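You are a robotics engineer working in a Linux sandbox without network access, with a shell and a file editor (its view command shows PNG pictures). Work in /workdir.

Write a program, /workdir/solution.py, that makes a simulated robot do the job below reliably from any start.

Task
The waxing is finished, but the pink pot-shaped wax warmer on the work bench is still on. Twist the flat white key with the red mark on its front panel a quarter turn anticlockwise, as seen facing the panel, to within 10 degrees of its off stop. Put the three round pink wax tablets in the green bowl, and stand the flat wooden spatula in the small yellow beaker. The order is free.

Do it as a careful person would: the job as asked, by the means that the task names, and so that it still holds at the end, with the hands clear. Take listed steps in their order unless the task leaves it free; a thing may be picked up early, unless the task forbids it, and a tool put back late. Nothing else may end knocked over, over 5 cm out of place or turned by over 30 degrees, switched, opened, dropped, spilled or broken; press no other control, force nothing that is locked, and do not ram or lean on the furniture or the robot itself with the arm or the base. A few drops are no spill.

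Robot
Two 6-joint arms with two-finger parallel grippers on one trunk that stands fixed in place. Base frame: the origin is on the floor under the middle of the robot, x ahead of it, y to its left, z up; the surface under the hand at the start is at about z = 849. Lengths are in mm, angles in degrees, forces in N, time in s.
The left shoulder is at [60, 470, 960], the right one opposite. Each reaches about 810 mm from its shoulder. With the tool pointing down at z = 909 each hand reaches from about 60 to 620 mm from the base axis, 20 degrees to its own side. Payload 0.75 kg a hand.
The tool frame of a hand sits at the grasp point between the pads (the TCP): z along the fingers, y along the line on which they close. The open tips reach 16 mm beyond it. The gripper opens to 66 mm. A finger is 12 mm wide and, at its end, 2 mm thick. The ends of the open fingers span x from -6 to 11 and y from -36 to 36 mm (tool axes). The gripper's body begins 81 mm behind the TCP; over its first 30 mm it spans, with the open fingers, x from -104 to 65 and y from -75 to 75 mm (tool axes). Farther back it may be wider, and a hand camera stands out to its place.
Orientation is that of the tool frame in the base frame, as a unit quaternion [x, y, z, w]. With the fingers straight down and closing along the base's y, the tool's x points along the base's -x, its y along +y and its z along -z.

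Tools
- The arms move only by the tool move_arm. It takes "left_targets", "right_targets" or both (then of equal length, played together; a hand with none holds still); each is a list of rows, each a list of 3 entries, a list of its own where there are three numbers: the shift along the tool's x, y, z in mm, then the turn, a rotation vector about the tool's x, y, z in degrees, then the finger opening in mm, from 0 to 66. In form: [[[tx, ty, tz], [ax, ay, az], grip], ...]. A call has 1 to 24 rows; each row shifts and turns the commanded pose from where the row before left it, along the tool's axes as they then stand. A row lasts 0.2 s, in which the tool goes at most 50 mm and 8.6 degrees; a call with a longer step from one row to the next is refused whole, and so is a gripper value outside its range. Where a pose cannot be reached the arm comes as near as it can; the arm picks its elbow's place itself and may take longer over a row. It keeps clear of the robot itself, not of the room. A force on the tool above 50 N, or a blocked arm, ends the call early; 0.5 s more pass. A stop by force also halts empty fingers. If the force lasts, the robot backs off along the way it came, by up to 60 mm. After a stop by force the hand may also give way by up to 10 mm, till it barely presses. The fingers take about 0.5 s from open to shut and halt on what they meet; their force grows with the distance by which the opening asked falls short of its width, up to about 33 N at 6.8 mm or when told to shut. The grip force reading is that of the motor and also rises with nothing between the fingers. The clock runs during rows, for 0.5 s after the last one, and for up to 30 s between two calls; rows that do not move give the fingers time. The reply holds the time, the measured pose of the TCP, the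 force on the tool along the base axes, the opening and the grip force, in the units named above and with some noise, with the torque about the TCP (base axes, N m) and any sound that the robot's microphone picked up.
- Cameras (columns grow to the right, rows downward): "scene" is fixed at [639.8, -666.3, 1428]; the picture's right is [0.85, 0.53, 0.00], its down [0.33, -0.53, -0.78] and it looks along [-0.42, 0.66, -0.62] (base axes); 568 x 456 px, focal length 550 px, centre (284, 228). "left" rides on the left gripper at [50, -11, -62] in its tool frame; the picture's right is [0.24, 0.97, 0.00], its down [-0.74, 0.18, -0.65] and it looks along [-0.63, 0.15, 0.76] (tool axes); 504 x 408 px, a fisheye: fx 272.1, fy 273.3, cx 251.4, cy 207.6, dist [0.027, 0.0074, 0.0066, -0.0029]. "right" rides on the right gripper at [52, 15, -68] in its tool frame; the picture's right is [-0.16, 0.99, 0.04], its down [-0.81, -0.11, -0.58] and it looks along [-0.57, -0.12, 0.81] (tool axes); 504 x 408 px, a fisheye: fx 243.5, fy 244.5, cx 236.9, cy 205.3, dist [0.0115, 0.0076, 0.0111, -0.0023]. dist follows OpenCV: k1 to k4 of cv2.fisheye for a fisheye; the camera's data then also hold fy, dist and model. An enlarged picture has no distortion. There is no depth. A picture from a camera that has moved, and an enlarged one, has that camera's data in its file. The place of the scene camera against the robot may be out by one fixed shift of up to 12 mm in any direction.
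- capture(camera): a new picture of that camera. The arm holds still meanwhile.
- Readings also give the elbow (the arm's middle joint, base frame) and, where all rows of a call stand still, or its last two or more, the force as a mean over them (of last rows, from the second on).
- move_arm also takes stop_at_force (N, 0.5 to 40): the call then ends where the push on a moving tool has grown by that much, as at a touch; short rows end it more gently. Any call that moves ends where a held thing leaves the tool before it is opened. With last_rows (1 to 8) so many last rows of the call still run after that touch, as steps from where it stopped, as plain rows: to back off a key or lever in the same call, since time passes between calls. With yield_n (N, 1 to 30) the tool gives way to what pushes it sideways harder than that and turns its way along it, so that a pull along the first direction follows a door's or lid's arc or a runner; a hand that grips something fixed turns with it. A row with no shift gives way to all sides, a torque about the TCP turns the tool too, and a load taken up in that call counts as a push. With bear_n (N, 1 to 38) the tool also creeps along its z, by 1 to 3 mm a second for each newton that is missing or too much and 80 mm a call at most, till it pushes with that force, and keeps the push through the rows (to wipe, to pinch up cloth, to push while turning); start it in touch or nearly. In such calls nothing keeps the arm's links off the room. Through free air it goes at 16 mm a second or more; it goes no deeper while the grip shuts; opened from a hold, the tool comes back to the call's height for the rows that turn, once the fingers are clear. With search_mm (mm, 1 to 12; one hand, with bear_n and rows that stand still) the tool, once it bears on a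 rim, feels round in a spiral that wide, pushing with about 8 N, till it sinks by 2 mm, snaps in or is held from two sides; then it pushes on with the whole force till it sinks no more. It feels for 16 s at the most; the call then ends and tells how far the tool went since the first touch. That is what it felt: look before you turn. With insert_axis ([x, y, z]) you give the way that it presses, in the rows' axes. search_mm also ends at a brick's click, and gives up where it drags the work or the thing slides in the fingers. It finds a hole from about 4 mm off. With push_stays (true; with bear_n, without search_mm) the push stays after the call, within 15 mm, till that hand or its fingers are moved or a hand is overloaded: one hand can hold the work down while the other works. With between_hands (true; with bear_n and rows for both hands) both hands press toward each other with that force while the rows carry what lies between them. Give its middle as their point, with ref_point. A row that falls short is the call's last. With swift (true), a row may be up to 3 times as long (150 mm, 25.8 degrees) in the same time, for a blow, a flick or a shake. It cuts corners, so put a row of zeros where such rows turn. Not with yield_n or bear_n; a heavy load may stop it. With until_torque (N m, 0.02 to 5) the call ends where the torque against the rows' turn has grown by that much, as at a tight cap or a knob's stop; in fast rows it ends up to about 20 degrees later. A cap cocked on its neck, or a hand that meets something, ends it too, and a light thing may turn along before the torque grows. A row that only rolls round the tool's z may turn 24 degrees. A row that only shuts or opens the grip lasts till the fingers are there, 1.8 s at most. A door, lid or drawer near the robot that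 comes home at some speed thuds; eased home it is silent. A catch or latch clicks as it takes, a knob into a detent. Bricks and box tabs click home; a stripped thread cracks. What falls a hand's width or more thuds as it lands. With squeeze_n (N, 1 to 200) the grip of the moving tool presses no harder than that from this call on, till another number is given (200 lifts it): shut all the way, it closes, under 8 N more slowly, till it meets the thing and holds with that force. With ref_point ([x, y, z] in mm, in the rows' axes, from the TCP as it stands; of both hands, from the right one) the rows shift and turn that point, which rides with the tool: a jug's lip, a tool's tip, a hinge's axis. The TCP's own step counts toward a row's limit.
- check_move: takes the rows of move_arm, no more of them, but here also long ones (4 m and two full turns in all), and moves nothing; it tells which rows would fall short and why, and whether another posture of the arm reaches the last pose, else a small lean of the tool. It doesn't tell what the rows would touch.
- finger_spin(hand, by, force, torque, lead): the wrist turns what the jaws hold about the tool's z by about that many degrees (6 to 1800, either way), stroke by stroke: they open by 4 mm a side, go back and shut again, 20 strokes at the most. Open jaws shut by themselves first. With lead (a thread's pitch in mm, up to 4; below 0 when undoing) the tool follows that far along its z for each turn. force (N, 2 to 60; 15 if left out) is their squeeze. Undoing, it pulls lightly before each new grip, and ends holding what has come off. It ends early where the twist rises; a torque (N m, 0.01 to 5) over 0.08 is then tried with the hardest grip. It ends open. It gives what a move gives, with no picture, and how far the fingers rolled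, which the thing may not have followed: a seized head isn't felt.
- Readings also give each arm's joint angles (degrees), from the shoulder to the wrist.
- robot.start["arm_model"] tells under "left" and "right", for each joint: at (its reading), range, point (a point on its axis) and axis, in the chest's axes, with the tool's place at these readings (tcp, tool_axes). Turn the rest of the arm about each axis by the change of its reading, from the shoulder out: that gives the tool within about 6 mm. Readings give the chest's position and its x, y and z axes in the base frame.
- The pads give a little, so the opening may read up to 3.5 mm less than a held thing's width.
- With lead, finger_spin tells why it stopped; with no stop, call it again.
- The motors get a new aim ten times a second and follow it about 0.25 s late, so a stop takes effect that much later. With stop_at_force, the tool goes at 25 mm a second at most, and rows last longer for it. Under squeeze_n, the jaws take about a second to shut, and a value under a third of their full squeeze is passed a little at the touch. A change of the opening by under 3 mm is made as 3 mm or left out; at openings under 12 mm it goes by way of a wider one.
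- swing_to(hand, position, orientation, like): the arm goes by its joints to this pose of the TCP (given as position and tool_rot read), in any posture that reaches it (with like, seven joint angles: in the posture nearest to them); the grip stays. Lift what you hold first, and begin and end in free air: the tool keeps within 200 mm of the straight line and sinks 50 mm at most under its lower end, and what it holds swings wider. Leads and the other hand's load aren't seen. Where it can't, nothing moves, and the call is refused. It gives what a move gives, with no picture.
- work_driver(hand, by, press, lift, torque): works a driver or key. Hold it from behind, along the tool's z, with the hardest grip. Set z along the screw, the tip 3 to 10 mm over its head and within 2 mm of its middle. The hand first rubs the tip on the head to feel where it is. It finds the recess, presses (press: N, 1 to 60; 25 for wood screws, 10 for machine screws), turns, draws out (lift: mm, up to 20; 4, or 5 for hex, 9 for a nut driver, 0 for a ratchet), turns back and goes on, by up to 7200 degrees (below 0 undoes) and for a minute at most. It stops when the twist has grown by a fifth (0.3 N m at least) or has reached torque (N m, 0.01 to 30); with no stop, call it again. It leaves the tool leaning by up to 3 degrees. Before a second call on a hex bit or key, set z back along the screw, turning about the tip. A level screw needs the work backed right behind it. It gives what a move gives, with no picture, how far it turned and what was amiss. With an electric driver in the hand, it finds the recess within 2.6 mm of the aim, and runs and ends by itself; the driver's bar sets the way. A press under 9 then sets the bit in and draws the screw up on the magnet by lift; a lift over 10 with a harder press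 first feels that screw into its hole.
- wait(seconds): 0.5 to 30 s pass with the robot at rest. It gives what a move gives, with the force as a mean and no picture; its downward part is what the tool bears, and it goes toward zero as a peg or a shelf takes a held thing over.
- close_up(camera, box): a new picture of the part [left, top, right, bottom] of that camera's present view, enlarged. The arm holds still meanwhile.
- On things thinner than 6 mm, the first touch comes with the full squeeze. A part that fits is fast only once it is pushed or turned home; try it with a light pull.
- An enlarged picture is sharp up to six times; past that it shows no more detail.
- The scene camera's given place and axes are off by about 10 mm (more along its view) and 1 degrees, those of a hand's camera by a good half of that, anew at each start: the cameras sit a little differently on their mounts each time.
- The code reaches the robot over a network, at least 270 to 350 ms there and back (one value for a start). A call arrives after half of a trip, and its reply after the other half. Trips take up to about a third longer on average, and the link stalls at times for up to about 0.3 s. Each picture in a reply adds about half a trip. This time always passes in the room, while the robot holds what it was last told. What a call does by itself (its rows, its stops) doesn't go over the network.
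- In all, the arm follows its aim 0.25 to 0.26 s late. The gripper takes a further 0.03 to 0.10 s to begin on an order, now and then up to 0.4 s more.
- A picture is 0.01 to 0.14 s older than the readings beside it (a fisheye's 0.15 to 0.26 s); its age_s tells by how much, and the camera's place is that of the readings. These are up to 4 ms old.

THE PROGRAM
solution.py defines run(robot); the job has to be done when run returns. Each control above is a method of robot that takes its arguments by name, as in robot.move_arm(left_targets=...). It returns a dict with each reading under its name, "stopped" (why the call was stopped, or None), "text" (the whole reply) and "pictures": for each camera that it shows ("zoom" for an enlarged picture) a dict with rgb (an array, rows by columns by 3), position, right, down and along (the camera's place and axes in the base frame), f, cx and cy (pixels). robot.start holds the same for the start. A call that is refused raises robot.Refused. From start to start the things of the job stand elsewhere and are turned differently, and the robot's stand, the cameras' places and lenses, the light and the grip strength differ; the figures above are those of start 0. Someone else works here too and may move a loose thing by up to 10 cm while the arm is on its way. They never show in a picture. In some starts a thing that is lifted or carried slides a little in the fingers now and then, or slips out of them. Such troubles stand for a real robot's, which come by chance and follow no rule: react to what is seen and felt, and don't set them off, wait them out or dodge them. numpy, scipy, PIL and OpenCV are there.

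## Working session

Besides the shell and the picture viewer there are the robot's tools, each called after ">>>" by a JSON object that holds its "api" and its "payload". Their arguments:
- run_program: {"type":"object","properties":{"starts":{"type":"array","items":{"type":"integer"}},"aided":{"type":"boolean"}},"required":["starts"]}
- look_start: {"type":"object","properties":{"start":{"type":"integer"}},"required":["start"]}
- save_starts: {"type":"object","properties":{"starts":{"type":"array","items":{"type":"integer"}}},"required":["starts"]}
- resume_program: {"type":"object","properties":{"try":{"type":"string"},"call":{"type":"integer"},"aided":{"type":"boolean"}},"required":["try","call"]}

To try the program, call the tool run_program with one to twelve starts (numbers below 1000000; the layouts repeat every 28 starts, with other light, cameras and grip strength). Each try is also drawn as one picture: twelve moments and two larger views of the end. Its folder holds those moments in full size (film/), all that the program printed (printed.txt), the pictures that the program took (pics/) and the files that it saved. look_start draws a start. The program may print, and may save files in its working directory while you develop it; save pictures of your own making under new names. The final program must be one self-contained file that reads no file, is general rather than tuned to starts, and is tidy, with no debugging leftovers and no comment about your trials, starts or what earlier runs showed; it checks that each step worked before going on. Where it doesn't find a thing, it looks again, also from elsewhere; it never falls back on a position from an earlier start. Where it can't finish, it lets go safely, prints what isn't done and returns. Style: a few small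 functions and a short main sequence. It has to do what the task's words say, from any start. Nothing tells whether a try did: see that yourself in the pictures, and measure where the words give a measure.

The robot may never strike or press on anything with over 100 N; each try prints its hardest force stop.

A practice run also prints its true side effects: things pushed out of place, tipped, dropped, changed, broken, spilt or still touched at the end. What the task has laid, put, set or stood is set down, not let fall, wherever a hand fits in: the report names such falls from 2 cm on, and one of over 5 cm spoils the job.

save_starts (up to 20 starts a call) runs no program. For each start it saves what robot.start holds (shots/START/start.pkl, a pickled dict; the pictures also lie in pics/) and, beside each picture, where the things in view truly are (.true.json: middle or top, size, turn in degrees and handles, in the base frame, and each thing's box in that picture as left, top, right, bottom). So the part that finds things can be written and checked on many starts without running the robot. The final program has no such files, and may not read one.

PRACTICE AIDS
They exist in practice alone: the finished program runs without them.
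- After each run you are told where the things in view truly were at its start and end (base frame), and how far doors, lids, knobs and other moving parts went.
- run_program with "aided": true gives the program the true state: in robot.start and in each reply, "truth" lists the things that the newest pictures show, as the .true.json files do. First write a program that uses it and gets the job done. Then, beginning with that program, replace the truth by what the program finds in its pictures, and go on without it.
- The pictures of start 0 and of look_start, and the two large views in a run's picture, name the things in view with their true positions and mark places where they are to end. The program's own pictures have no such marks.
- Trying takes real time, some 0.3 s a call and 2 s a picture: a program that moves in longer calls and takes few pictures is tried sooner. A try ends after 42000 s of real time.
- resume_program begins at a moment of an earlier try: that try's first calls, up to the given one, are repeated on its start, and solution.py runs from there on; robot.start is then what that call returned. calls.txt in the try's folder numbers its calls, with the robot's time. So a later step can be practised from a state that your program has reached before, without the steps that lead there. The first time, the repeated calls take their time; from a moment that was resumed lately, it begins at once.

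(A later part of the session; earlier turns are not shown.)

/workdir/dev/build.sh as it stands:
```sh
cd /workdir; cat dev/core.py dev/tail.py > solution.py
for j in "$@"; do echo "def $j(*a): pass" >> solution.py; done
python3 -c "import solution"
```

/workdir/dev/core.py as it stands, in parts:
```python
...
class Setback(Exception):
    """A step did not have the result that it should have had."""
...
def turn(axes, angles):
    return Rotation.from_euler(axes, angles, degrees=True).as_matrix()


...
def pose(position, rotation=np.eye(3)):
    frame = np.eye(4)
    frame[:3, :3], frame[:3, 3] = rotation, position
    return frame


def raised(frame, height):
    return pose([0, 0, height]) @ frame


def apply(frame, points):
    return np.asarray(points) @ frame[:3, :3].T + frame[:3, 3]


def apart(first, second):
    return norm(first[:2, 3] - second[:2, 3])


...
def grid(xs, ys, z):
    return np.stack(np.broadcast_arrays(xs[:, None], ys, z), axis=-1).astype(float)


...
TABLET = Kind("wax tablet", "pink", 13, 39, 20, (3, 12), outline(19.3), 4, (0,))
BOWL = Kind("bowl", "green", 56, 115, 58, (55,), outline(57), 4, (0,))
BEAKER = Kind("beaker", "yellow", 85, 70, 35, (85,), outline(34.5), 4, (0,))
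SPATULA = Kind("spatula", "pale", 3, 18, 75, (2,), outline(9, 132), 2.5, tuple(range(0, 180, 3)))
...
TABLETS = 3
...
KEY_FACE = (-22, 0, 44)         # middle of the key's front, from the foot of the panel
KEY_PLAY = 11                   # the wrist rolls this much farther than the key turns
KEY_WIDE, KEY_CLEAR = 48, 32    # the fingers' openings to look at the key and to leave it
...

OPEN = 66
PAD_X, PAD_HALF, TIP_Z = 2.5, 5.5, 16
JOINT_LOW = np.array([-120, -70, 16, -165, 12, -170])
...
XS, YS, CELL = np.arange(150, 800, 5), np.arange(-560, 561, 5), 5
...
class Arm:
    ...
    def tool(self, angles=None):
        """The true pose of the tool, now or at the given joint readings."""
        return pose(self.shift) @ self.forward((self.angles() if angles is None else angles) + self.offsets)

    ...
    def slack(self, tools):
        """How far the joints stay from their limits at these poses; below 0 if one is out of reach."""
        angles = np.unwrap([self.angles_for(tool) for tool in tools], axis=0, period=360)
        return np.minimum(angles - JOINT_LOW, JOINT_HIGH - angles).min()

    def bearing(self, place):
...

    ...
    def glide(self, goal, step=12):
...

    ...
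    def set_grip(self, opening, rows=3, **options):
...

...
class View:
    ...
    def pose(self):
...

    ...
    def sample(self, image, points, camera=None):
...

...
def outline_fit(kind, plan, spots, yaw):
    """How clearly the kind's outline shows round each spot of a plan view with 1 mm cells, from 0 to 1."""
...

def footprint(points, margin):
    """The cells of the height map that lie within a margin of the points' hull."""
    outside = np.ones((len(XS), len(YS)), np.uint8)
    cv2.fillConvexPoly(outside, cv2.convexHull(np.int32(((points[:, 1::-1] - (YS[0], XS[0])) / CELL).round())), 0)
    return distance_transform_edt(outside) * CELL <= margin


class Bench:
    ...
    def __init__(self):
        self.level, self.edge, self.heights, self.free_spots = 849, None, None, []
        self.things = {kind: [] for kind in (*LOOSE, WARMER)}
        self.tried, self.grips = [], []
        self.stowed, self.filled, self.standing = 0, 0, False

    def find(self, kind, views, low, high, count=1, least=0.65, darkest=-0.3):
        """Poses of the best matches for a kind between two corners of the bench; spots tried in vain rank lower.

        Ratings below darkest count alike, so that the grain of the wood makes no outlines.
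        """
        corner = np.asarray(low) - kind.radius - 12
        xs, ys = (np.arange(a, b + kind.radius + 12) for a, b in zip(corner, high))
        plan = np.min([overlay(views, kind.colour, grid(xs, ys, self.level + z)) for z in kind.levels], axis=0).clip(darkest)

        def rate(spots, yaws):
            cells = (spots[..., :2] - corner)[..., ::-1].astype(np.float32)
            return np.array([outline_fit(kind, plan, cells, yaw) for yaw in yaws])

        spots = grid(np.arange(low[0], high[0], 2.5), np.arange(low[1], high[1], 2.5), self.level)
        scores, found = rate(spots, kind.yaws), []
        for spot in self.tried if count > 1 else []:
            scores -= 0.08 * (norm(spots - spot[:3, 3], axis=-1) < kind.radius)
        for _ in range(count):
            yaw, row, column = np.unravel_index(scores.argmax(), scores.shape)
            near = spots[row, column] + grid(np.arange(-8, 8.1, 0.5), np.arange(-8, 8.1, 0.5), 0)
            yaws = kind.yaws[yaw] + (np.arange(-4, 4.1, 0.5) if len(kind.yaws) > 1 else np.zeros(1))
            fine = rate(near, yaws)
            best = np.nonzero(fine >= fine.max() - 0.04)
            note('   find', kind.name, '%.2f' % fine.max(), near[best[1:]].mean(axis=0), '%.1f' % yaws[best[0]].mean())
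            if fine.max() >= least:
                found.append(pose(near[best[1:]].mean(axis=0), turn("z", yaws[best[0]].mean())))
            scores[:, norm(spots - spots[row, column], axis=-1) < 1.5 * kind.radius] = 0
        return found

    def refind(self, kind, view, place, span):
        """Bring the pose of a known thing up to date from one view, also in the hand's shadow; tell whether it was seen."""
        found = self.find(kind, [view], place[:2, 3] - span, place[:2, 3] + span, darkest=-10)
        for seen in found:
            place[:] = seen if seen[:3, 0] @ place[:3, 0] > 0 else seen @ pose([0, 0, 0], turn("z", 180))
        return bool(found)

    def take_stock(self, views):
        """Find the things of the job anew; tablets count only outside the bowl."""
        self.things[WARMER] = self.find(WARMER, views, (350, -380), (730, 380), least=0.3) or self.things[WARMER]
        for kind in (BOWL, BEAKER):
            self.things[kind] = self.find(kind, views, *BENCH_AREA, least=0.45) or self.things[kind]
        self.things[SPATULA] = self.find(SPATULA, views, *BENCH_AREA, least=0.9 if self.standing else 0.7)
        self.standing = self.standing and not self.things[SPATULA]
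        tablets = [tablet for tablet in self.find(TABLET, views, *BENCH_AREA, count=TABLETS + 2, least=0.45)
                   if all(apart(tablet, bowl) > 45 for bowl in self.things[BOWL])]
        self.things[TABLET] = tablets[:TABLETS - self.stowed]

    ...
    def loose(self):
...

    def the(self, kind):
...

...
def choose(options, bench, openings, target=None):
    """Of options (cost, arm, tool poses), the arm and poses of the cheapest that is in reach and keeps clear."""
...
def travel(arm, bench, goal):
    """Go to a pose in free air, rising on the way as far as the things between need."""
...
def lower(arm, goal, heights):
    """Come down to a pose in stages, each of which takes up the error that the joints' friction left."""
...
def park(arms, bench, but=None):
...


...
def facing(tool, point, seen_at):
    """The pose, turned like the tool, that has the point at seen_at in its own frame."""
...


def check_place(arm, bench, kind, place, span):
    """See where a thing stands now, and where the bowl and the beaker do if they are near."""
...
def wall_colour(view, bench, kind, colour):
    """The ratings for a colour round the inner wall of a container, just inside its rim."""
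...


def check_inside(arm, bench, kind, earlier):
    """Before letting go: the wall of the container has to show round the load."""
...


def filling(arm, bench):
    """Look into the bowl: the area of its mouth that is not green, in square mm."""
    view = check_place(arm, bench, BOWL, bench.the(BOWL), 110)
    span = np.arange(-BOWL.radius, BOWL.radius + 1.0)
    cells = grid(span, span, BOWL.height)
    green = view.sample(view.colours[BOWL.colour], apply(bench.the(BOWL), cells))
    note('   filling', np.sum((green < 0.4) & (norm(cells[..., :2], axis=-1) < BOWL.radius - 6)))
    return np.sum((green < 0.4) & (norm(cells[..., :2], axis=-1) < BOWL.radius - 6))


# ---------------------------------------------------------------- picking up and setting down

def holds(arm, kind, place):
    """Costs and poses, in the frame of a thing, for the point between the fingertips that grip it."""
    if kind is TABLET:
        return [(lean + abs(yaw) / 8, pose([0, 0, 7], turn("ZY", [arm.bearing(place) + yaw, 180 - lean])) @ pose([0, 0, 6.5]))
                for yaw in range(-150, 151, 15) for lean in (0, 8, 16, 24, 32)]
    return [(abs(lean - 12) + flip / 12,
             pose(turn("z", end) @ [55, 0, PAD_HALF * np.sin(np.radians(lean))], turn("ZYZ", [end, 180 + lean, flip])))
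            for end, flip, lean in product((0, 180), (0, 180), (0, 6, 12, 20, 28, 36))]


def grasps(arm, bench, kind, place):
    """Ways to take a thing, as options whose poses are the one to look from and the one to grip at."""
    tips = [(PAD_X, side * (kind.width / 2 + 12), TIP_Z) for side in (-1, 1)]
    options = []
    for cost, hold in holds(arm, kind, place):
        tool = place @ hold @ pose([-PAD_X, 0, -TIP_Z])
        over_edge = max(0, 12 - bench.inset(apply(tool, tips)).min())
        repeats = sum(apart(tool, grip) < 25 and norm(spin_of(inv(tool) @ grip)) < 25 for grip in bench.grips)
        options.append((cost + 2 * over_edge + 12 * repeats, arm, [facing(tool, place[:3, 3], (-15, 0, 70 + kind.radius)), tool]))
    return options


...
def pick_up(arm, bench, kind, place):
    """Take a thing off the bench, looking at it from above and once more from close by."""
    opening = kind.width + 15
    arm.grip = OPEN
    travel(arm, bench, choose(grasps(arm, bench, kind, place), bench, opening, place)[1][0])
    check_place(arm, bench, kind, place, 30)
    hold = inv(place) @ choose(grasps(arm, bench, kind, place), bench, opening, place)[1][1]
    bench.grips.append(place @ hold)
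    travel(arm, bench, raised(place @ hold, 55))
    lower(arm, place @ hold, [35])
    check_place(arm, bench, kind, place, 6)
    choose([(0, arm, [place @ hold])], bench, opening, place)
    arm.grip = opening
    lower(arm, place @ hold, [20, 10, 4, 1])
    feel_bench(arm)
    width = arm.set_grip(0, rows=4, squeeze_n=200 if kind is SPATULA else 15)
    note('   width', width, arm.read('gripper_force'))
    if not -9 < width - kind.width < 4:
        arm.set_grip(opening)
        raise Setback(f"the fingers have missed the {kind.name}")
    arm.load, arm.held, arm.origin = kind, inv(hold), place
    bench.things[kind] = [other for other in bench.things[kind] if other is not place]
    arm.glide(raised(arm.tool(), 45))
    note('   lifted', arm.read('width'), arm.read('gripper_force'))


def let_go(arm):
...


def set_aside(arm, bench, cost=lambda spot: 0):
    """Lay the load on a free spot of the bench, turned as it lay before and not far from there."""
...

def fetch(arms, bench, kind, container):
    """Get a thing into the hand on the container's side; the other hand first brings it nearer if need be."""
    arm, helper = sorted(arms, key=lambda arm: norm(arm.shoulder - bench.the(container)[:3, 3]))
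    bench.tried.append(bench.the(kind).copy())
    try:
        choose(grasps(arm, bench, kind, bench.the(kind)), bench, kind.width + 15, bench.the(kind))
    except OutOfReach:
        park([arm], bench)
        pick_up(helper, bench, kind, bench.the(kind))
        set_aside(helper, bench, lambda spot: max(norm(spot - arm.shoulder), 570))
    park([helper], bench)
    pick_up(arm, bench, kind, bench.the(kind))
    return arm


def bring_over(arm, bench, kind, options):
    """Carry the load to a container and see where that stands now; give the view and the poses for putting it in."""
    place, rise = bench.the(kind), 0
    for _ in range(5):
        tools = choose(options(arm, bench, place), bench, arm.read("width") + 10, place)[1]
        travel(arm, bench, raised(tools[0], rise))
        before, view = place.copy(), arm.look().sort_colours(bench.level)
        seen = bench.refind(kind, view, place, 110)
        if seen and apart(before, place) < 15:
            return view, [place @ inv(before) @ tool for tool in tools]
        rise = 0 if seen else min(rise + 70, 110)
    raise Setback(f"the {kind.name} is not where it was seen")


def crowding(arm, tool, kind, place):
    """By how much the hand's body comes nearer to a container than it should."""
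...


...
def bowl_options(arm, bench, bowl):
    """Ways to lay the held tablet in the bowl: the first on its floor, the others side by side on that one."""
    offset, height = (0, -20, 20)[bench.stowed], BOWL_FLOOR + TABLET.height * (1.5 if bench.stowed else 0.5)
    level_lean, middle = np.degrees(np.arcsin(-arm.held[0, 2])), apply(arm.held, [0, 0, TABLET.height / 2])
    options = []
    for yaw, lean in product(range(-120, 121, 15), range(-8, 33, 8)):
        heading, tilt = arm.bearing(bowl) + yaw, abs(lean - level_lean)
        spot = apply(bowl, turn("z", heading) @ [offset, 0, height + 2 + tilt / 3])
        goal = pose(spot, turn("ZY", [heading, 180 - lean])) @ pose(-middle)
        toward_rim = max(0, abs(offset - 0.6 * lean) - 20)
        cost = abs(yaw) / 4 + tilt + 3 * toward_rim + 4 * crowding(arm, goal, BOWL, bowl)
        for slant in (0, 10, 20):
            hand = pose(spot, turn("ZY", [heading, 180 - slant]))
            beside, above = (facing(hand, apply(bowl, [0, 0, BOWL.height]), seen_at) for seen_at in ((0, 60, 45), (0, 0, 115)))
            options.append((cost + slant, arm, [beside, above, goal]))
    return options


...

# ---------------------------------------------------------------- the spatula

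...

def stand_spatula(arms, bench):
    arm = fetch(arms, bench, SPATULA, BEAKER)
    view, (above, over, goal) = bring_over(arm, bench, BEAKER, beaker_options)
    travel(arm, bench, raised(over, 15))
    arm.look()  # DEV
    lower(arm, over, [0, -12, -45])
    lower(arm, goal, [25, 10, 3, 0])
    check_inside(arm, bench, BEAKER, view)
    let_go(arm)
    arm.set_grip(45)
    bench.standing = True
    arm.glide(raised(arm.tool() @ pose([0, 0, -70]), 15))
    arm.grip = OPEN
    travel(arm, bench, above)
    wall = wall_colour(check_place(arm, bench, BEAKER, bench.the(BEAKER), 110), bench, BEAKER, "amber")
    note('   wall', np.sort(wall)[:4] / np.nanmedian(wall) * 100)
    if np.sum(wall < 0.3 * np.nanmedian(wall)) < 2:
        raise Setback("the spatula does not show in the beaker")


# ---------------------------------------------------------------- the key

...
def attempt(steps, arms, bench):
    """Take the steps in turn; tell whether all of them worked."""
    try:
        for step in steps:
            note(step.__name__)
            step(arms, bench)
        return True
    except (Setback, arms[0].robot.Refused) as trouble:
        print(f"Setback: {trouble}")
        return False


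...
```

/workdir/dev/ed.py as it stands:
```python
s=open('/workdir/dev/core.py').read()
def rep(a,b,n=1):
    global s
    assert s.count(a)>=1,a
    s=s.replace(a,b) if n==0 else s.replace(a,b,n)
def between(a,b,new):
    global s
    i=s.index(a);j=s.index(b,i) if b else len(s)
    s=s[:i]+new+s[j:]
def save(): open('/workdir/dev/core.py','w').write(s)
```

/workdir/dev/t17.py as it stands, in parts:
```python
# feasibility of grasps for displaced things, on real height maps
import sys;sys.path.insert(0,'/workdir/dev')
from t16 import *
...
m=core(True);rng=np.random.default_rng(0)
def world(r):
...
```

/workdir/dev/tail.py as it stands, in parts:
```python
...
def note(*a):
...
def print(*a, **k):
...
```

View /workdir/view/k.png

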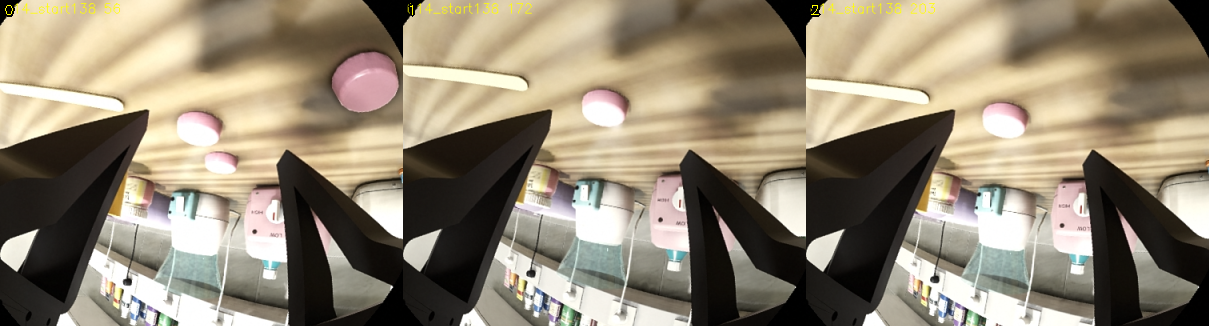

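```bash
cd /workdir/dev; cp core.py core_v5.py; cat > e14.py <<'E'
from ed import *
rep('''            scores -= 0.08 * (norm(spots - spot[:3, 3], axis=-1) < kind.radius)''','''            scores -= 0.3 * np.maximum(scores - least, 0) * (norm(spots - spot[:3, 3], axis=-1) < kind.radius)''')
rep("place[:2, 3] + span, darkest=-10)","place[:2, 3] + span,\n                          least=0.4 if kind is TABLET else 0.65, darkest=-10)")
rep('''        return [(lean + abs(yaw) / 8, pose(''','''        return [(lean / 2 + lean ** 2 / 20 + abs(yaw) / 8,
                 pose(''')
rep('''    bench.grips.append(place @ hold)
''','')
between("def fetch(","def bring_over(",'''def fetch(arms, bench, kind, container):
    """Get a thing into the hand on the container's side; the other hand first brings it nearer if that is easier."""
    arm, helper = sorted(arms, key=lambda arm: norm(arm.shoulder - bench.the(container)[:3, 3]))
    place = bench.the(kind)
    bench.tried.append(place.copy())
    relayed = [(cost + 40, helper, tools) for cost, _, tools in grasps(helper, bench, kind, place)]
    first, (_, grip) = choose(grasps(arm, bench, kind, place) + relayed, bench, kind.width + GRIP_GAP, place)
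    try:
        if first is helper:
            park([arm], bench)
            pick_up(helper, bench, kind, place)
            set_aside(helper, bench, lambda spot: max(norm(spot - arm.shoulder), 570))
        park([helper], bench)
        pick_up(arm, bench, kind, bench.the(kind))
    finally:
        bench.grips.append(grip)
    return arm


''')
rep("opening = kind.width + 15","opening = kind.width + GRIP_GAP")
rep("OPEN = 66\n","OPEN, GRIP_GAP = 66, 15\n")
rep("KEY_PLAY = 11 ","KEY_PLAY = 12 ")
save()
E
python3 e14.py; bash build.sh; cd ..; cat > dev/t20.py <<'E'
import sys;sys.path.insert(0,'/workdir/dev')
from t17 import *
for r in sys.argv[1:]:
    arms,b=world(r);o=[]
    for k,p in b.loose():
        if k in(m.TABLET,m.SPATULA):
            a,h=arms if k is m.TABLET else arms[::-1]
            try:
                m.choose(m.grasps(a,b,k,p)+[(c+40,h,t) for c,_,t in m.grasps(h,b,k,p)],b,k.width+15,p);i=m.choose.info
                o.append('%s %s%d lean %.0f %s'%(k.name[-7:-4],i[1][0],i[0],np.degrees(np.arccos(-i[4][2]/100.001)),i[2].replace('slack ','s').replace(' gap ','g')))
            except m.OutOfReach: o.append('--')
    print(r[-3:],' |'.join(o),flush=True)
E
python3 dev/t20.py $(cat /tmp/R1) > /tmp/a.txt & python3 dev/t20.py $(cat /tmp/R2) > /tmp/b.txt; wait; cat /tmp/a.txt /tmp/b.txt
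```

```text
rt1  ta l4 lean 0 s29g24/72 | ta l2 lean 0 s18g31/72 | ta l33 lean 16 s8g39/53 |spa r14 lean 12 s6g108/74
t10  ta l2 lean 0 s42g22/68 | ta l0 lean 0 s31g32/68 | ta l11 lean 8 s16g21/58 |spa r13 lean 12 s19g67/74
rt2  ta l1 lean 0 s19g61/71 | ta l7 lean 8 s26g21/63 | ta l2 lean 0 s46g43/71 |spa r26 lean 36 s20g24/19
t20  ta l0 lean 0 s23g33/67 | ta l0 lean 0 s26g31/67 | ta l4 lean 0 s43g26/67 |spa r0 lean 12 s28g29/70
t27  ta l0 lean 0 s43g65/79 | ta l14 lean 8 s16g20/68 | ta l15 lean 8 s13g21/68 |spa r4 lean 12 s16g28/74
115  ta l13 lean 8 s14g21/64 | ta l21 lean 8 s12g17/64 | ta l6 lean 0 s39g95/74 |spa r0 lean 12 s39g31/74
116  ta l3 lean 0 s30g20/74 | ta l2 lean 0 s22g22/74 | ta l21 lean 16 s19g44/53 |spa r0 lean 12 s34g34/71
118  ta l15 lean 8 s27g18/64 | ta l0 lean 0 s22g47/75 | ta l0 lean 0 s45g44/75 |spa r3 lean 12 s17g35/67
119  ta l15 lean 0 s41g15/72 | ta l12 lean 8 s15g27/62 | ta l0 lean 0 s25g48/72 |spa r15 lean 12 s24g116/66
120  ta l0 lean 0 s35g103/72 | ta l11 lean 8 s36g23/61 | ta l24 lean 16 s17g53/50 |spa r0 lean 12 s30g97/74
121  ta l0 lean 0 s44g39/72 | ta l3 lean 0 s19g21/72 | ta l6 lean 0 s40g30/72 |spa r0 lean 12 s20g50/70
123  ta l10 lean 0 s24g16/66 | ta l0 lean 0 s20g21/66 | ta l26 lean 16 s15g26/48 |spa r0 lean 12 s30g26/68
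124  ta l0 lean 0 s42g46/72 | ta r46 lean 0 s45g91/70 | ta l9 lean 8 s19g24/62 |spa r15 lean 12 s27g81/52
135  ta l0 lean 0 s42g50/61 | ta l33 lean 16 s8g31/41 | ta l0 lean 0 s25g49/61 |spa r0 lean 12 s37g77/74
136  ta l0 lean 0 s43g25/73 | ta l3 lean 0 s17g60/73 | ta l0 lean 0 s33g29/73 |spa r0 lean 12 s39g83/74
t26  ta l7 lean 8 s21g41/64 | ta r45 lean 0 s18g26/60 | ta r65 lean 16 s22g21/41 |spa r0 lean 12 s20g47/65
125  ta r49 lean 0 s18g19/71 | ta l2 lean 0 s19g20/81 | ta l0 lean 0 s27g58/81 |spa r7 lean 12 s40g17/74
126  ta l4 lean 0 s45g60/81 | ta l0 lean 0 s42g56/81 | ta l0 lean 0 s25g37/81 |spa r0 lean 12 s25g58/71
127  ta l0 lean 0 s38g47/69 | ta l16 lean 8 s11g48/60 | ta l3 lean 0 s17g51/69 |spa r0 lean 12 s27g34/67
128  ta l4 lean 0 s37g27/73 | ta l0 lean 0 s31g22/73 | ta l2 lean 0 s18g49/73 |spa r6 lean 6 s20g69/76
129  ta l2 lean 0 s33g26/64 | ta l1 lean 0 s19g29/64 | ta l5 lean 0 s28g23/64 |spa r21 lean 6 s41g21/61
130  ta l1 lean 0 s35g20/65 | ta l0 lean 0 s46g36/65 | ta l10 lean 8 s17g57/55 |spa r0 lean 12 s29g108/69
131  ta l0 lean 0 s41g23/67 | ta l25 lean 16 s16g96/47 | ta l108 lean 0 s47g22/67 |spa r21 lean 6 s36g26/61
132  ta l0 lean 0 s23g33/66 | ta l4 lean 0 s43g24/66 | ta l0 lean 0 s27g28/66 |spa r0 lean 12 s28g29/74
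133  ta l3 lean 0 s44g20/75 | ta l16 lean 0 s38g17/75 | ta l23 lean 16 s20g27/54 |spa r2 lean 12 s40g39/70
134  ta r42 lean 0 s37g26/68 | ta l10 lean 8 s19g19/48 | ta l0 lean 0 s34g27/55 |spa r12 lean 12 s41g15/71
```

```bash
cd /workdir/dev; cat > e15.py <<'E'
from ed import *
between("def filling(","# ---------------------------------------------------------------- picking",'''def look_into(arm, bench, kind):
    """Look down into a container with the empty hand."""
    place = bench.the(kind)
    options = [(slant, arm, [facing(leaning(arm.bearing(place), slant), apply(place, [0, 0, kind.height]), (0, 0, 120))])
               for slant in range(-10, 31, 10)]
    arm.grip = OPEN
    travel(arm, bench, *choose(options, bench, OPEN)[1])
    return check_place(arm, bench, kind, place, 110)


''')
rep('''def raised(frame''','''def leaning(heading, lean, position=(0, 0, 0)):
    """A tool pose with the fingers pointing down and, by the lean, toward the heading."""
    return pose(position, turn("ZY", [heading, 180 - lean]))


def raised(frame''')
between("    if kind is TABLET:\n        return [(lean / 2","def grasps(",'''    if kind is TABLET:
        return [(lean / 2 + lean ** 2 / 20 + abs(yaw) / 8, leaning(arm.bearing(place) + yaw, lean, [0, 0, 7]) @ pose([0, 0, 6.5]))
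                for yaw, lean in product(range(-150, 151, 15), range(0, 33, 8))]
    return [(abs(lean - 12) + flip / 12,
             pose(turn("z", end) @ [55, 0, PAD_HALF * np.sin(np.radians(lean))], turn("ZYZ", [end, 180 + lean, flip])))
            for end, flip, lean in product((0, 180), (0, 180), (0, 6, 12, 20, 28, 36))]


''')
rep('''    arm, helper = sorted(arms, key=lambda arm: norm(arm.shoulder - bench.the(container)[:3, 3]))
    place = bench.the(kind)
''','''    place = bench.the(kind)
''')
rep('''def fetch(arms, bench, kind, container):
    """Get a thing into the hand on the container's side; the other hand first brings it nearer if that is easier."""''','''def nearest_first(arms, place):
    return sorted(arms, key=lambda arm: norm(arm.shoulder - place[:3, 3]))


def fetch(arm, helper, bench, kind):
    """Get a thing into the arm's hand; the helper first brings it nearer if that is easier."""''')
rep('''        bench.grips.append(grip)
    return arm
''','''        bench.grips.append(grip)
''')
between("        goal = pose(spot, turn(\"ZY\", [heading, 180 - lean]))","# ---------------------------------------------------------------- the spatula",'''        goal = leaning(heading, lean, spot) @ pose(-middle)
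        toward_rim = max(0, abs(offset - 0.6 * lean) - 20)
        cost = abs(yaw) / 4 + tilt + 3 * toward_rim + 4 * crowding(arm, goal, BOWL, bowl)
        options += [(cost + slant, arm, [facing(leaning(heading, slant), apply(bowl, [0, 0, BOWL.height]), (0, 60, 45)), goal])
                    for slant in (0, 10, 20)]
    return options


def count_new_tablet(arm, bench):
    """Count one more tablet as stowed if clearly less of the bowl's inside shows than before; tell whether it does."""
    view, span = look_into(arm, bench, BOWL), np.arange(-BOWL.radius, BOWL.radius + 1)
    cells = grid(span, span, BOWL.height)
    green = view.sample(view.colours[BOWL.colour], apply(bench.the(BOWL), cells))
    covered = np.sum((green < 0.4) & (norm(cells[..., :2], axis=-1) < BOWL.radius - 6))
    note('   filling', covered)
    if covered < bench.covered + 200:
        return False
    bench.stowed, bench.covered = bench.stowed + 1, covered
    return True


def stow_tablets(arms, bench):
    arm, helper = nearest_first(arms, bench.the(BOWL))
    if bench.tried and bench.stowed + len(bench.things[TABLET]) < TABLETS:
        count_new_tablet(arm, bench)  # one that slipped may have landed in the bowl
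    while bench.stowed < TABLETS:
        fetch(arm, helper, bench, TABLET)
        view, (goal,) = bring_over(arm, bench, BOWL, bowl_options)
        lower(arm, goal, [70, 35, 15, 5, 0])
        check_inside(arm, bench, BOWL, view)
        let_go(arm)
        arm.glide(raised(goal, 70))
        if not count_new_tablet(arm, bench):
            raise Setback("the tablet does not show in the bowl")


''')
rep("for tool in tools]\n        rise = 0 if seen","for tool in tools[1:]]\n        rise = 0 if seen")
rep("self.stowed, self.filled, self.standing","self.stowed, self.covered, self.standing")
between("def stand_spatula(","# ---------------------------------------------------------------- the key",'''def put_in_beaker(arm, bench):
    view, (over, goal) = bring_over(arm, bench, BEAKER, beaker_options)
    try:
        travel(arm, bench, raised(over, 15))
    finally:
        bench.standing = True  # also if it slips, until it is seen lying on the bench
    lower(arm, over, [0, -12, -45])
    lower(arm, goal, [25, 10, 3, 0])
    check_inside(arm, bench, BEAKER, view)
    let_go(arm)
    arm.set_grip(45)
    arm.glide(raised(arm.tool() @ pose([0, 0, -70]), 15))


def stand_spatula(arms, bench):
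    arm, helper = nearest_first(arms, bench.the(BEAKER))
    if not bench.standing:
        fetch(arm, helper, bench, SPATULA)
        put_in_beaker(arm, bench)
    wall = wall_colour(look_into(arm, bench, BEAKER), bench, BEAKER, "amber")
    note('   wall', np.sort(wall)[:4] / np.nanmedian(wall) * 100)
    bench.standing = np.sum(wall < 0.3 * np.nanmedian(wall)) >= 2
    if not bench.standing:
        raise Setback("the spatula does not show against the beaker's wall")


''')
rep('''if all(apart(tablet, bowl) > 45 for bowl in self.things[BOWL])]''','''if all(apart(tablet, bowl) > 45 for bowl in self.things[BOWL]) and self.heights[tuple(cells(tablet[:2, 3]))] <= 20]''')
rep("self.level, self.edge, self.heights, self.free_spots = 849, None, None, []","self.level, self.edge, self.heights, self.free_spots = 849, None, np.zeros((len(XS), len(YS))), []")
rep('''def footprint(points, margin):''','''def cells(points):
    """Row and column of points in the height map."""
    return np.int32(((points[..., :2] - (XS[0], YS[0])) / CELL).round())


def footprint(points, margin):''')
rep("cv2.convexHull(np.int32(((points[:, 1::-1] - (YS[0], XS[0])) / CELL).round()))","cv2.convexHull(cells(points)[:, ::-1].copy())")
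rep('''    cells = grid(span, span, BOWL.height)
    green = view.sample(view.colours[BOWL.colour], apply(bench.the(BOWL), cells))
    covered = np.sum((green < 0.4) & (norm(cells[..., :2]''','''    mouth = grid(span, span, BOWL.height)
    green = view.sample(view.colours[BOWL.colour], apply(bench.the(BOWL), mouth))
    covered = np.sum((green < 0.4) & (norm(mouth[..., :2]''')
rep('''            cells = (spots[..., :2] - corner)[..., ::-1].astype(np.float32)
            return np.array([outline_fit(kind, plan, cells, yaw)''','''            pixels = (spots[..., :2] - corner)[..., ::-1].astype(np.float32)
            return np.array([outline_fit(kind, plan, pixels, yaw)''')
save()
E
python3 e15.py; bash build.sh; python3 -m pyflakes core.py 2>/dev/null | grep -v "'note'" | head; cd ..; python3 dev/replay.py runs/014_start138 | cut -c1-150 | tail -12
```

```text
[52]    find bowl 0.78 [500.  214.6 845.7] 0.0
[52]    find beaker 0.63 [ 466.7 -267.1  845.7] 0.0
[52]    find spatula 1.00 [ 345.4 -158.4  845.7] 37.5
[52]    find wax tablet 0.68 [456.9 -75.8 845.7] 0.0
[52]    find wax tablet 0.65 [457.   47.  845.7] 0.0
[52]    find wax tablet 0.65 [ 523.2 -101.   845.7] 0.0
[52]    find wax tablet 0.36 [627.6 357.9 845.7] 0.0
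[52]    find wax tablet 0.37 [641.7 -98.2 845.7] 0.0
[52] stow_tablets
[52]    choose 45 right slack 19 gap 27/74 [43.4 60.  39.4  3.2 80.5 26.3] [   0.    0. -100.]
[52]    choose 5 right slack 19 gap 27/74 [43.4 60.  39.4  3.2 80.5 26.3] [   0.    0. -100.]
diverged at 55: capture
```

```bash
cd /workdir/dev; cat > e16.py <<'E'
from ed import *
rep("    except (Setback, arms[0].robot.Refused) as trouble:","    except (Setback, arms[0].robot.Refused, ValueError, cv2.error) as trouble:")
rep('''"""Take the steps in turn; tell whether all of them worked."""''','''"""Take the steps in turn; tell whether all of them worked. A picture that can't be evaluated is a setback too."""''')
save()
E
python3 e16.py; bash build.sh
```

```text
(no output)
```

>>> {"api": "run_program", "payload": {"starts": [138,143,144,146,147,149]}}

```text
start 138: the program ran to its end; ended at 504 s after 266 calls; force stops 0; side effects: none; picture: runs/015_start138/film.png
truly, at the start (base frame, mm): wax warmer dial middle [621.0, -67.0, 889.0], turned to 90.0 degrees (shut 0.0, open 180.0); wax tablet middle [464.0, 47.0, 852.0], turned -114.0 degrees; mask bowl middle [506.0, 215.0, 873.0], turned 159.0 degrees; wax tablet middle [463.0, -76.0, 852.0], turned 159.0 degrees; wax tablet middle [529.0, -101.0, 852.0], turned -129.0 degrees; wooden spatula middle [348.0, -158.0, 847.0], turned 37.0 degrees; rinse beaker top [469.0, -267.0, 849.0], turned -69.0 degrees; rinse beaker middle [469.0, -267.0, 888.0], turned -69.0 degrees; lid middle [563.0, -327.0, 914.0], turned -96.0 degrees; bath salt jar middle [563.0, -327.0, 882.0], turned -96.0 degrees; face steamer switch middle [619.0, -255.0, 880.0], turned to -12.0 degrees (shut -12.0, open 12.0); steamer mask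 middle [700.0, -272.0, 1009.0], turned -96.0 degrees; comb middle [604.0, 198.0, 847.0], turned -95.0 degrees; uv steriliser start button middle [683.0, 87.0, 935.0], slid to -0.0 (shut 0.0, open 2.0); toothbrush middle [639.0, 181.0, 853.0], turned -96.0 degrees; nail tip holder middle [541.0, -473.0, 857.0], turned -92.0 degrees
truly, at the end (base frame, mm): wax warmer dial middle [632.0, -66.0, 889.0], turned to 0.0 degrees (shut 0.0, open 180.0); wax tablet middle [509.0, 214.0, 856.0], turned -96.0 degrees; mask bowl middle [506.0, 215.0, 873.0], turned 159.0 degrees; wax tablet middle [488.0, 225.0, 865.0], turned -158.0 degrees; wax tablet middle [523.0, 204.0, 868.0], turned -105.0 degrees; wooden spatula middle [481.0, -281.0, 914.0], turned -49.0 degrees; rinse beaker top [469.0, -267.0, 849.0], turned -69.0 degrees; rinse beaker middle [469.0, -267.0, 888.0], turned -69.0 degrees; lid middle [563.0, -327.0, 914.0], turned -96.0 degrees; nail tip holder middle [541.0, -473.0, 857.0], turned -92.0 degrees; bath salt jar middle [563.0, -327.0, 882.0], turned -96.0 degrees; heated roller middle [517.0, -644.0, 874.0], turned -96.0 degrees; nail lamp start button middle [648.0, -468.0, 939.0], slid to -0.0 (shut 0.0, open 2.0)
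truly, parts that move: wax warmer dial turns from 0 (shut) to 180 (open) degrees: 90 at the start, -0 to 90.1 on the way, 0 at the end; face steamer switch turns from -12 (shut) to 12 (open) degrees: -12 at the start, -12 to -12 on the way, -12 at the end; uv steriliser start button slides from 0 (shut) to 2 (open) mm: -0 at the start, -0 to -0 on the way, -0 at the end; nail lamp start button slides from 0 (shut) to 2 (open) mm: -0 at the start, -0 to -0 on the way, -0 at the end; ultrasonic cleaner start button slides from 0 (shut) to 2 (open) mm: -0 at the start, -0 to -0 on the way, -0 at the end; uv steriliser lid turns from 0 (shut) to 105 (open) degrees: -0 at the start, -0 to -0 on the way, -0 at the end; ultrasonic cleaner lid turns from 0 (shut) to 105 (open) degrees: -0 at the start, -0 to -0 on the way, -0 at the end
Setback: the wax tablet is not where it was seen

start 143: the program ran to its end; ended at 467 s after 249 calls; force stops 0; side effects: none; picture: runs/015_start143/film.png
truly, at the start (base frame, mm): wax warmer dial middle [593.0, -30.0, 894.0], turned to 90.0 degrees (shut 0.0, open 180.0); wax tablet middle [520.0, 80.0, 856.0], turned -90.0 degrees; mask bowl middle [393.0, 304.0, 877.0], turned -177.0 degrees; wax tablet middle [297.0, 69.0, 856.0], turned 11.0 degrees; wax tablet middle [460.0, 23.0, 856.0], turned -37.0 degrees; wooden spatula middle [396.0, -122.0, 851.0], turned 101.0 degrees; rinse beaker top [276.0, -223.0, 854.0], turned 161.0 degrees; heated roller middle [491.0, -709.0, 879.0], turned -95.0 degrees; heated roller middle [495.0, -659.0, 879.0], turned -95.0 degrees; heated roller middle [500.0, -609.0, 879.0], turned -95.0 degrees; electric toothbrush start button middle [462.0, -927.0,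 945.0], slid to -0.0 (shut 0.0, open 2.0); roller set switch middle [539.0, -733.0, 878.0], turned to -12.0 degrees (shut -12.0, open 12.0); electric toothbrush middle [480.0, -929.0, 957.0], turned -95.0 degrees; heated roller middle [621.0, -691.0, 909.0], turned -95.0 degrees; heated roller middle [626.0, -641.0, 909.0], turned -95.0 degrees; roller set lid middle [650.0, -669.0, 937.0], turned to -0.0 degrees (shut 0.0, open 105.0)
truly, at the end (base frame, mm): wax warmer dial middle [604.0, -28.0, 894.0], turned to 0.0 degrees (shut 0.0, open 180.0); wax tablet middle [395.0, 303.0, 860.0], turned -74.0 degrees; mask bowl middle [392.0, 304.0, 877.0], turned -177.0 degrees; wax tablet middle [414.0, 294.0, 871.0], turned 22.0 degrees; wax tablet middle [373.0, 312.0, 869.0], turned -15.0 degrees; wooden spatula middle [292.0, -217.0, 918.0], turned 21.0 degrees; rinse beaker top [276.0, -223.0, 854.0], turned 161.0 degrees; rinse beaker middle [276.0, -223.0, 892.0], turned 161.0 degrees; nail tip holder middle [526.0, -391.0, 861.0], turned -95.0 degrees; lid middle [515.0, -228.0, 918.0], turned -145.0 degrees; heated roller middle [500.0, -609.0, 879.0], turned -95.0 degrees; bath salt jar middle [515.0, -228.0, 886.0], turned -145.0 degrees; nail lamp start button middle [628.0, -431.0, 943.0], slid to -0.0 (shut 0.0, open 2.0); heated roller middle [491.0, -709.0, 879.0], turned -95.0 degrees; scaled tap aerator middle [606.0, 446.0, 856.0], turned -95.0 degrees; mouth guard middle [605.0, 385.0, 856.0], turned -95.0 degrees
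truly, parts that move: wax warmer dial turns from 0 (shut) to 180 (open) degrees: 90 at the start, -0 to 90 on the way, 0 at the end; electric toothbrush start button slides from 0 (shut) to 2 (open) mm: -0 at the start, -0 to -0 on the way, -0 at the end; roller set switch turns from -12 (shut) to 12 (open) degrees: -12 at the start, -12 to -12 on the way, -12 at the end; roller set lid turns from 0 (shut) to 105 (open) degrees: -0 at the start, -0 to -0 on the way, -0 at the end; ultrasonic cleaner start button slides from 0 (shut) to 2 (open) mm: -0 at the start, -0 to -0 on the way, -0 at the end; uv steriliser start button slides from 0 (shut) to 2 (open) mm: -0 at the start, -0 to -0 on the way, -0 at the end; uv steriliser lid turns from 0 (shut) to 105 (open) degrees: -0 at the start, -0 to -0 on the way, -0 at the end; face steamer switch turns from -12 (shut) to 12 (open) degrees: -12 at the start, -12 to -12 on the way, -12 at the end
Setback: the spatula has slipped out of the right hand

start 144: the program ran to its end; ended at 368 s after 211 calls; force stops 0; side effects: none; picture: runs/015_start144/film.png
truly, at the start (base frame, mm): 
truly, at the end (base frame, mm): wax warmer dial middle [550.0, 33.0, 891.0], turned to 0.0 degrees (shut 0.0, open 180.0); wax tablet middle [324.0, 270.0, 858.0], turned -111.0 degrees; mask bowl middle [322.0, 273.0, 875.0], turned 28.0 degrees; wax tablet middle [304.0, 282.0, 866.0], turned 63.0 degrees; wax tablet middle [338.0, 258.0, 870.0], turned -61.0 degrees; wooden spatula middle [357.0, -247.0, 915.0], turned -32.0 degrees; rinse beaker top [342.0, -237.0, 851.0], turned -1.0 degrees; rinse beaker middle [342.0, -237.0, 890.0], turned -1.0 degrees; nail tip holder middle [456.0,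 -354.0, 859.0], turned -72.0 degrees; lid middle [483.0, -234.0, 916.0], turned -131.0 degrees; heated roller middle [497.0, -555.0, 876.0], turned -90.0 degrees; ultrasonic cleaner start button middle [562.0, 470.0, 905.0], slid to -0.0 (shut 0.0, open 2.0); mouth guard middle [516.0, 445.0, 853.0], turned -90.0 degrees; scaled tap aerator middle [511.0, 505.0, 854.0], turned -90.0 degrees; heated roller middle [497.0, -605.0, 876.0], turned -90.0 degrees; bath salt jar middle [483.0, -234.0, 884.0], turned -131.0 degrees
truly, parts that move: wax warmer dial turns from 0 (shut) to 180 (open) degrees: 90 at the start, 0 to 90 on the way, 0 at the end; ultrasonic cleaner start button slides from 0 (shut) to 2 (open) mm: -0 at the start, -0 to -0 on the way, -0 at the end; nail lamp start button slides from 0 (shut) to 2 (open) mm: -0 at the start, -0 to -0 on the way, -0 at the end; face steamer switch turns from -12 (shut) to 12 (open) degrees: -12 at the start, -12 to -12 on the way, -12 at the end; uv steriliser start button slides from 0 (shut) to 2 (open) mm: -0 at the start, -0 to -0 on the way, -0 at the end

start 146: the program ran to its end; ended at 365 s after 206 calls; force stops 0; side effects: none; picture: runs/015_start146/film.png
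truly, at the start (base frame, mm): wax warmer dial middle [534.0, 37.0, 902.0], turned to 90.0 degrees (shut 0.0, open 180.0); wax tablet middle [238.0, 164.0, 865.0], turned -114.0 degrees; mask bowl middle [277.0, 322.0, 886.0], turned -113.0 degrees; wax tablet middle [370.0, 20.0, 865.0], turned 33.0 degrees; wax tablet middle [459.0, 91.0, 865.0], turned 18.0 degrees; wooden spatula middle [313.0, -106.0, 860.0], turned 40.0 degrees; rinse beaker top [414.0, -241.0, 862.0], turned 12.0 degrees; rinse beaker middle [414.0, -241.0, 901.0], turned 12.0 degrees; uv steriliser start button middle [576.0, 198.0, 948.0], slid to -0.0 (shut 0.0, open 2.0); lid middle [508.0, -219.0, 927.0], turned -105.0 degrees; comb middle [480.0, 288.0, 860.0], turned -87.0 degrees; bath salt jar middle [508.0, -219.0, 895.0], turned -105.0 degrees; toothbrush middle [522.0, 292.0, 866.0], turned -91.0 degrees; face steamer switch middle [557.0, -149.0, 893.0], turned to -12.0 degrees (shut -12.0, open 12.0); steamer mask middle [640.0, -156.0, 1022.0], turned -89.0 degrees; uv steriliser middle [632.0, 274.0, 901.0], turned -89.0 degrees
truly, at the end (base frame, mm): wax warmer dial middle [546.0, 41.0, 902.0], turned to 0.0 degrees (shut 0.0, open 180.0); wax tablet middle [294.0, 308.0, 881.0], turned -92.0 degrees; mask bowl middle [278.0, 320.0, 886.0], turned -113.0 degrees; wax tablet middle [278.0, 320.0, 869.0], turned 53.0 degrees; wax tablet middle [261.0, 334.0, 878.0], turned 51.0 degrees; wooden spatula middle [428.0, -252.0, 927.0], turned -40.0 degrees; rinse beaker top [414.0, -241.0, 862.0], turned 12.0 degrees; rinse beaker middle [414.0, -241.0, 901.0], turned 12.0 degrees; ultrasonic cleaner start button middle [544.0, 477.0, 916.0], slid to -0.0 (shut 0.0,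 open 2.0); mouth guard middle [499.0, 452.0, 864.0], turned -89.0 degrees; scaled tap aerator middle [493.0, 511.0, 865.0], turned -89.0 degrees; heated roller middle [507.0, -548.0, 887.0], turned -89.0 degrees; nail tip holder middle [491.0, -329.0, 869.0], turned -96.0 degrees; comb middle [480.0, 288.0, 860.0], turned -87.0 degrees; lid middle [508.0, -219.0, 927.0], turned -105.0 degrees; heated roller middle [508.0, -598.0, 887.0], turned -89.0 degrees
truly, parts that move: wax warmer dial turns from 0 (shut) to 180 (open) degrees: 90 at the start, -0 to 90.3 on the way, 0 at the end; uv steriliser start button slides from 0 (shut) to 2 (open) mm: -0 at the start, -0 to -0 on the way, -0 at the end; face steamer switch turns from -12 (shut) to 12 (open) degrees: -12 at the start, -12 to -12 on the way, -12 at the end; ultrasonic cleaner start button slides from 0 (shut) to 2 (open) mm: -0 at the start, -0 to -0 on the way, -0 at the end; nail lamp start button slides from 0 (shut) to 2 (open) mm: -0 at the start, -0 to -0 on the way, -0 at the end; uv steriliser lid turns from 0 (shut) to 105 (open) degrees: -0 at the start, -0 to -0 on the way, -0 at the end

start 147: the program ran to its end; ended at 465 s after 251 calls; force stops 0; side effects: none; picture: runs/015_start147/film.png
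truly, at the start (base frame, mm): wax warmer dial middle [576.0, -20.0, 887.0], turned to 90.0 degrees (shut 0.0, open 180.0); wax tablet middle [330.0, 104.0, 849.0], turned -108.0 degrees; mask bowl middle [317.0, 214.0, 870.0], turned -8.0 degrees; wax tablet middle [299.0, -10.0, 849.0], turned 114.0 degrees; wax tablet middle [412.0, -19.0, 849.0], turned 19.0 degrees; wooden spatula middle [335.0, -281.0, 844.0], turned 39.0 degrees; rinse beaker top [445.0, -136.0, 847.0], turned -135.0 degrees; rinse beaker middle [445.0, -136.0, 885.0], turned -135.0 degrees; lid middle [516.0, -267.0, 911.0], turned -75.0 degrees; bath salt jar middle [516.0, -267.0, 879.0], turned -75.0 degrees; comb middle [538.0, 245.0, 845.0], turned -88.0 degrees; uv steriliser start button middle [631.0, 136.0, 932.0], slid to -0.0 (shut 0.0, open 2.0); face steamer switch middle [582.0, -208.0, 877.0], turned to -12.0 degrees (shut -12.0, open 12.0); toothbrush middle [585.0, 229.0, 850.0], turned -96.0 degrees; steamer mask middle [663.0, -222.0, 1006.0], turned -94.0 degrees; nail tip holder middle [488.0, -403.0, 854.0], turned -50.0 degrees
truly, at the end (base frame, mm): wax warmer dial middle [590.0, -21.0, 887.0], turned to 0.0 degrees (shut 0.0, open 180.0); wax tablet middle [302.0, 230.0, 863.0], turned 122.0 degrees; mask bowl middle [317.0, 214.0, 870.0], turned -8.0 degrees; wax tablet middle [332.0, 199.0, 862.0], turned 125.0 degrees; wax tablet middle [315.0, 214.0, 853.0], turned 32.0 degrees; wooden spatula middle [462.0, -132.0, 911.0], turned -171.0 degrees; rinse beaker top [445.0, -136.0, 847.0], turned -135.0 degrees; nail tip holder middle [488.0, -403.0, 854.0], turned -50.0 degrees; lid middle [516.0, -267.0, 911.0], turned -75.0 degrees; heated roller middle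 [495.0, -601.0, 872.0], turned -94.0 degrees; bath salt jar middle [516.0, -267.0, 879.0], turned -75.0 degrees; heated roller middle [491.0, -651.0, 872.0], turned -94.0 degrees; nail lamp start button middle [619.0, -420.0, 936.0], slid to -0.0 (shut 0.0, open 2.0); scaled tap aerator middle [577.0, 456.0, 849.0], turned -94.0 degrees; mouth guard middle [578.0, 395.0, 849.0], turned -94.0 degrees; ultrasonic cleaner start button middle [625.0, 417.0, 901.0], slid to -0.0 (shut 0.0, open 2.0)
truly, parts that move: wax warmer dial turns from 0 (shut) to 180 (open) degrees: 90 at the start, -0 to 90.2 on the way, 0 at the end; uv steriliser start button slides from 0 (shut) to 2 (open) mm: -0 at the start, -0 to -0 on the way, -0 at the end; face steamer switch turns from -12 (shut) to 12 (open) degrees: -12 at the start, -12 to -12 on the way, -12 at the end; nail lamp start button slides from 0 (shut) to 2 (open) mm: -0 at the start, -0 to -0 on the way, -0 at the end; ultrasonic cleaner start button slides from 0 (shut) to 2 (open) mm: -0 at the start, -0 to -0 on the way, -0 at the end; uv steriliser lid turns from 0 (shut) to 105 (open) degrees: -0 at the start, -0 to -0 on the way, -0 at the end
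Setback: the wax tablet has slipped out of the left hand

start 149: the program ran to its end; ended at 960 s after 486 calls; force stops 0; side effects: none; picture: runs/015_start149/film.png
truly, at the start (base frame, mm): wax warmer dial middle [545.0, 42.0, 895.0], turned to 90.0 degrees (shut 0.0, open 180.0); wax tablet middle [456.0, 69.0, 857.0], turned -39.0 degrees; mask bowl middle [313.0, 318.0, 879.0], turned 100.0 degrees; wax tablet middle [232.0, 181.0, 857.0], turned 63.0 degrees; wax tablet middle [386.0, 175.0, 857.0], turned -122.0 degrees; wooden spatula middle [436.0, -60.0, 852.0], turned 22.0 degrees; rinse beaker top [432.0, -220.0, 855.0], turned -46.0 degrees; comb middle [483.0, 283.0, 853.0], turned -83.0 degrees; uv steriliser start button middle [582.0, 204.0, 940.0], slid to -0.0 (shut 0.0, open 2.0); rinse beaker middle [432.0, -220.0, 894.0], turned -46.0 degrees; toothbrush middle [520.0, 307.0, 858.0], turned -89.0 degrees; lid middle [529.0, -224.0, 919.0], turned -87.0 degrees; uv steriliser middle [637.0, 282.0, 893.0], turned -87.0 degrees; mouth guard middle [499.0, 456.0, 857.0], turned -87.0 degrees; uv steriliser lid middle [660.0, 283.0, 942.0], turned to -0.0 degrees (shut 0.0, open 105.0); bath salt jar middle [529.0, -224.0, 887.0], turned -87.0 degrees
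truly, at the end (base frame, mm): wax warmer dial middle [555.0, 46.0, 895.0], turned to 0.0 degrees (shut 0.0, open 180.0); wax tablet middle [312.0, 317.0, 861.0], turned -11.0 degrees; mask bowl middle [313.0, 318.0, 879.0], turned 100.0 degrees; wax tablet middle [229.0, 197.0, 857.0], turned 64.0 degrees; wax tablet middle [294.0, 329.0, 871.0], turned 132.0 degrees; wooden spatula middle [442.0, -235.0, 919.0], turned 124.0 degrees; rinse beaker top [432.0, -220.0, 855.0], turned -46.0 degrees; ultrasonic cleaner start button middle [543.0, 483.0, 909.0], slid to -0.0 (shut 0.0, open 2.0); rinse beaker middle [432.0, -220.0, 894.0], turned -46.0 degrees; comb middle [483.0, 283.0, 853.0], turned -83.0 degrees; silver bracelet middle [488.0, 585.0, 856.0], turned -87.0 degrees; heated roller middle [534.0, -544.0, 880.0], turned -87.0 degrees; toothbrush middle [520.0, 307.0, 858.0], turned -89.0 degrees; nail tip holder middle [529.0, -324.0, 863.0], turned -87.0 degrees; lid middle [529.0, -224.0, 919.0], turned -87.0 degrees; ultrasonic cleaner lid middle [624.0, 531.0, 967.0], turned to -0.0 degrees (shut 0.0, open 105.0)
truly, parts that move: wax warmer dial turns from 0 (shut) to 180 (open) degrees: 90 at the start, -0 to 90.2 on the way, 0 at the end; uv steriliser start button slides from 0 (shut) to 2 (open) mm: -0 at the start, -0 to -0 on the way, -0 at the end; uv steriliser lid turns from 0 (shut) to 105 (open) degrees: -0 at the start, -0 to -0 on the way, -0 at the end; face steamer switch turns from -12 (shut) to 12 (open) degrees: -12 at the start, -12 to -12 on the way, -12 at the end; ultrasonic cleaner start button slides from 0 (shut) to 2 (open) mm: -0 at the start, -0 to -0 on the way, -0 at the end; ultrasonic cleaner lid turns from 0 (shut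) to 105 (open) degrees: -0 at the start, -0 to -0 on the way, -0 at the end; nail lamp start button slides from 0 (shut) to 2 (open) mm: -0 at the start, -0 to -0 on the way, -0 at the end
Setback: the wax tablet is not where it was seen
Setback: the fingers have missed the wax tablet
Setback: the fingers have missed the wax tablet
Setback: the fingers have missed the wax tablet
Setback: the fingers have missed the wax tablet
Setback: the fingers have missed the wax tablet
Setback: the fingers have missed the wax tablet
Setback: the fingers have missed the wax tablet
Not done: put the wax tablets in the bowl.
```

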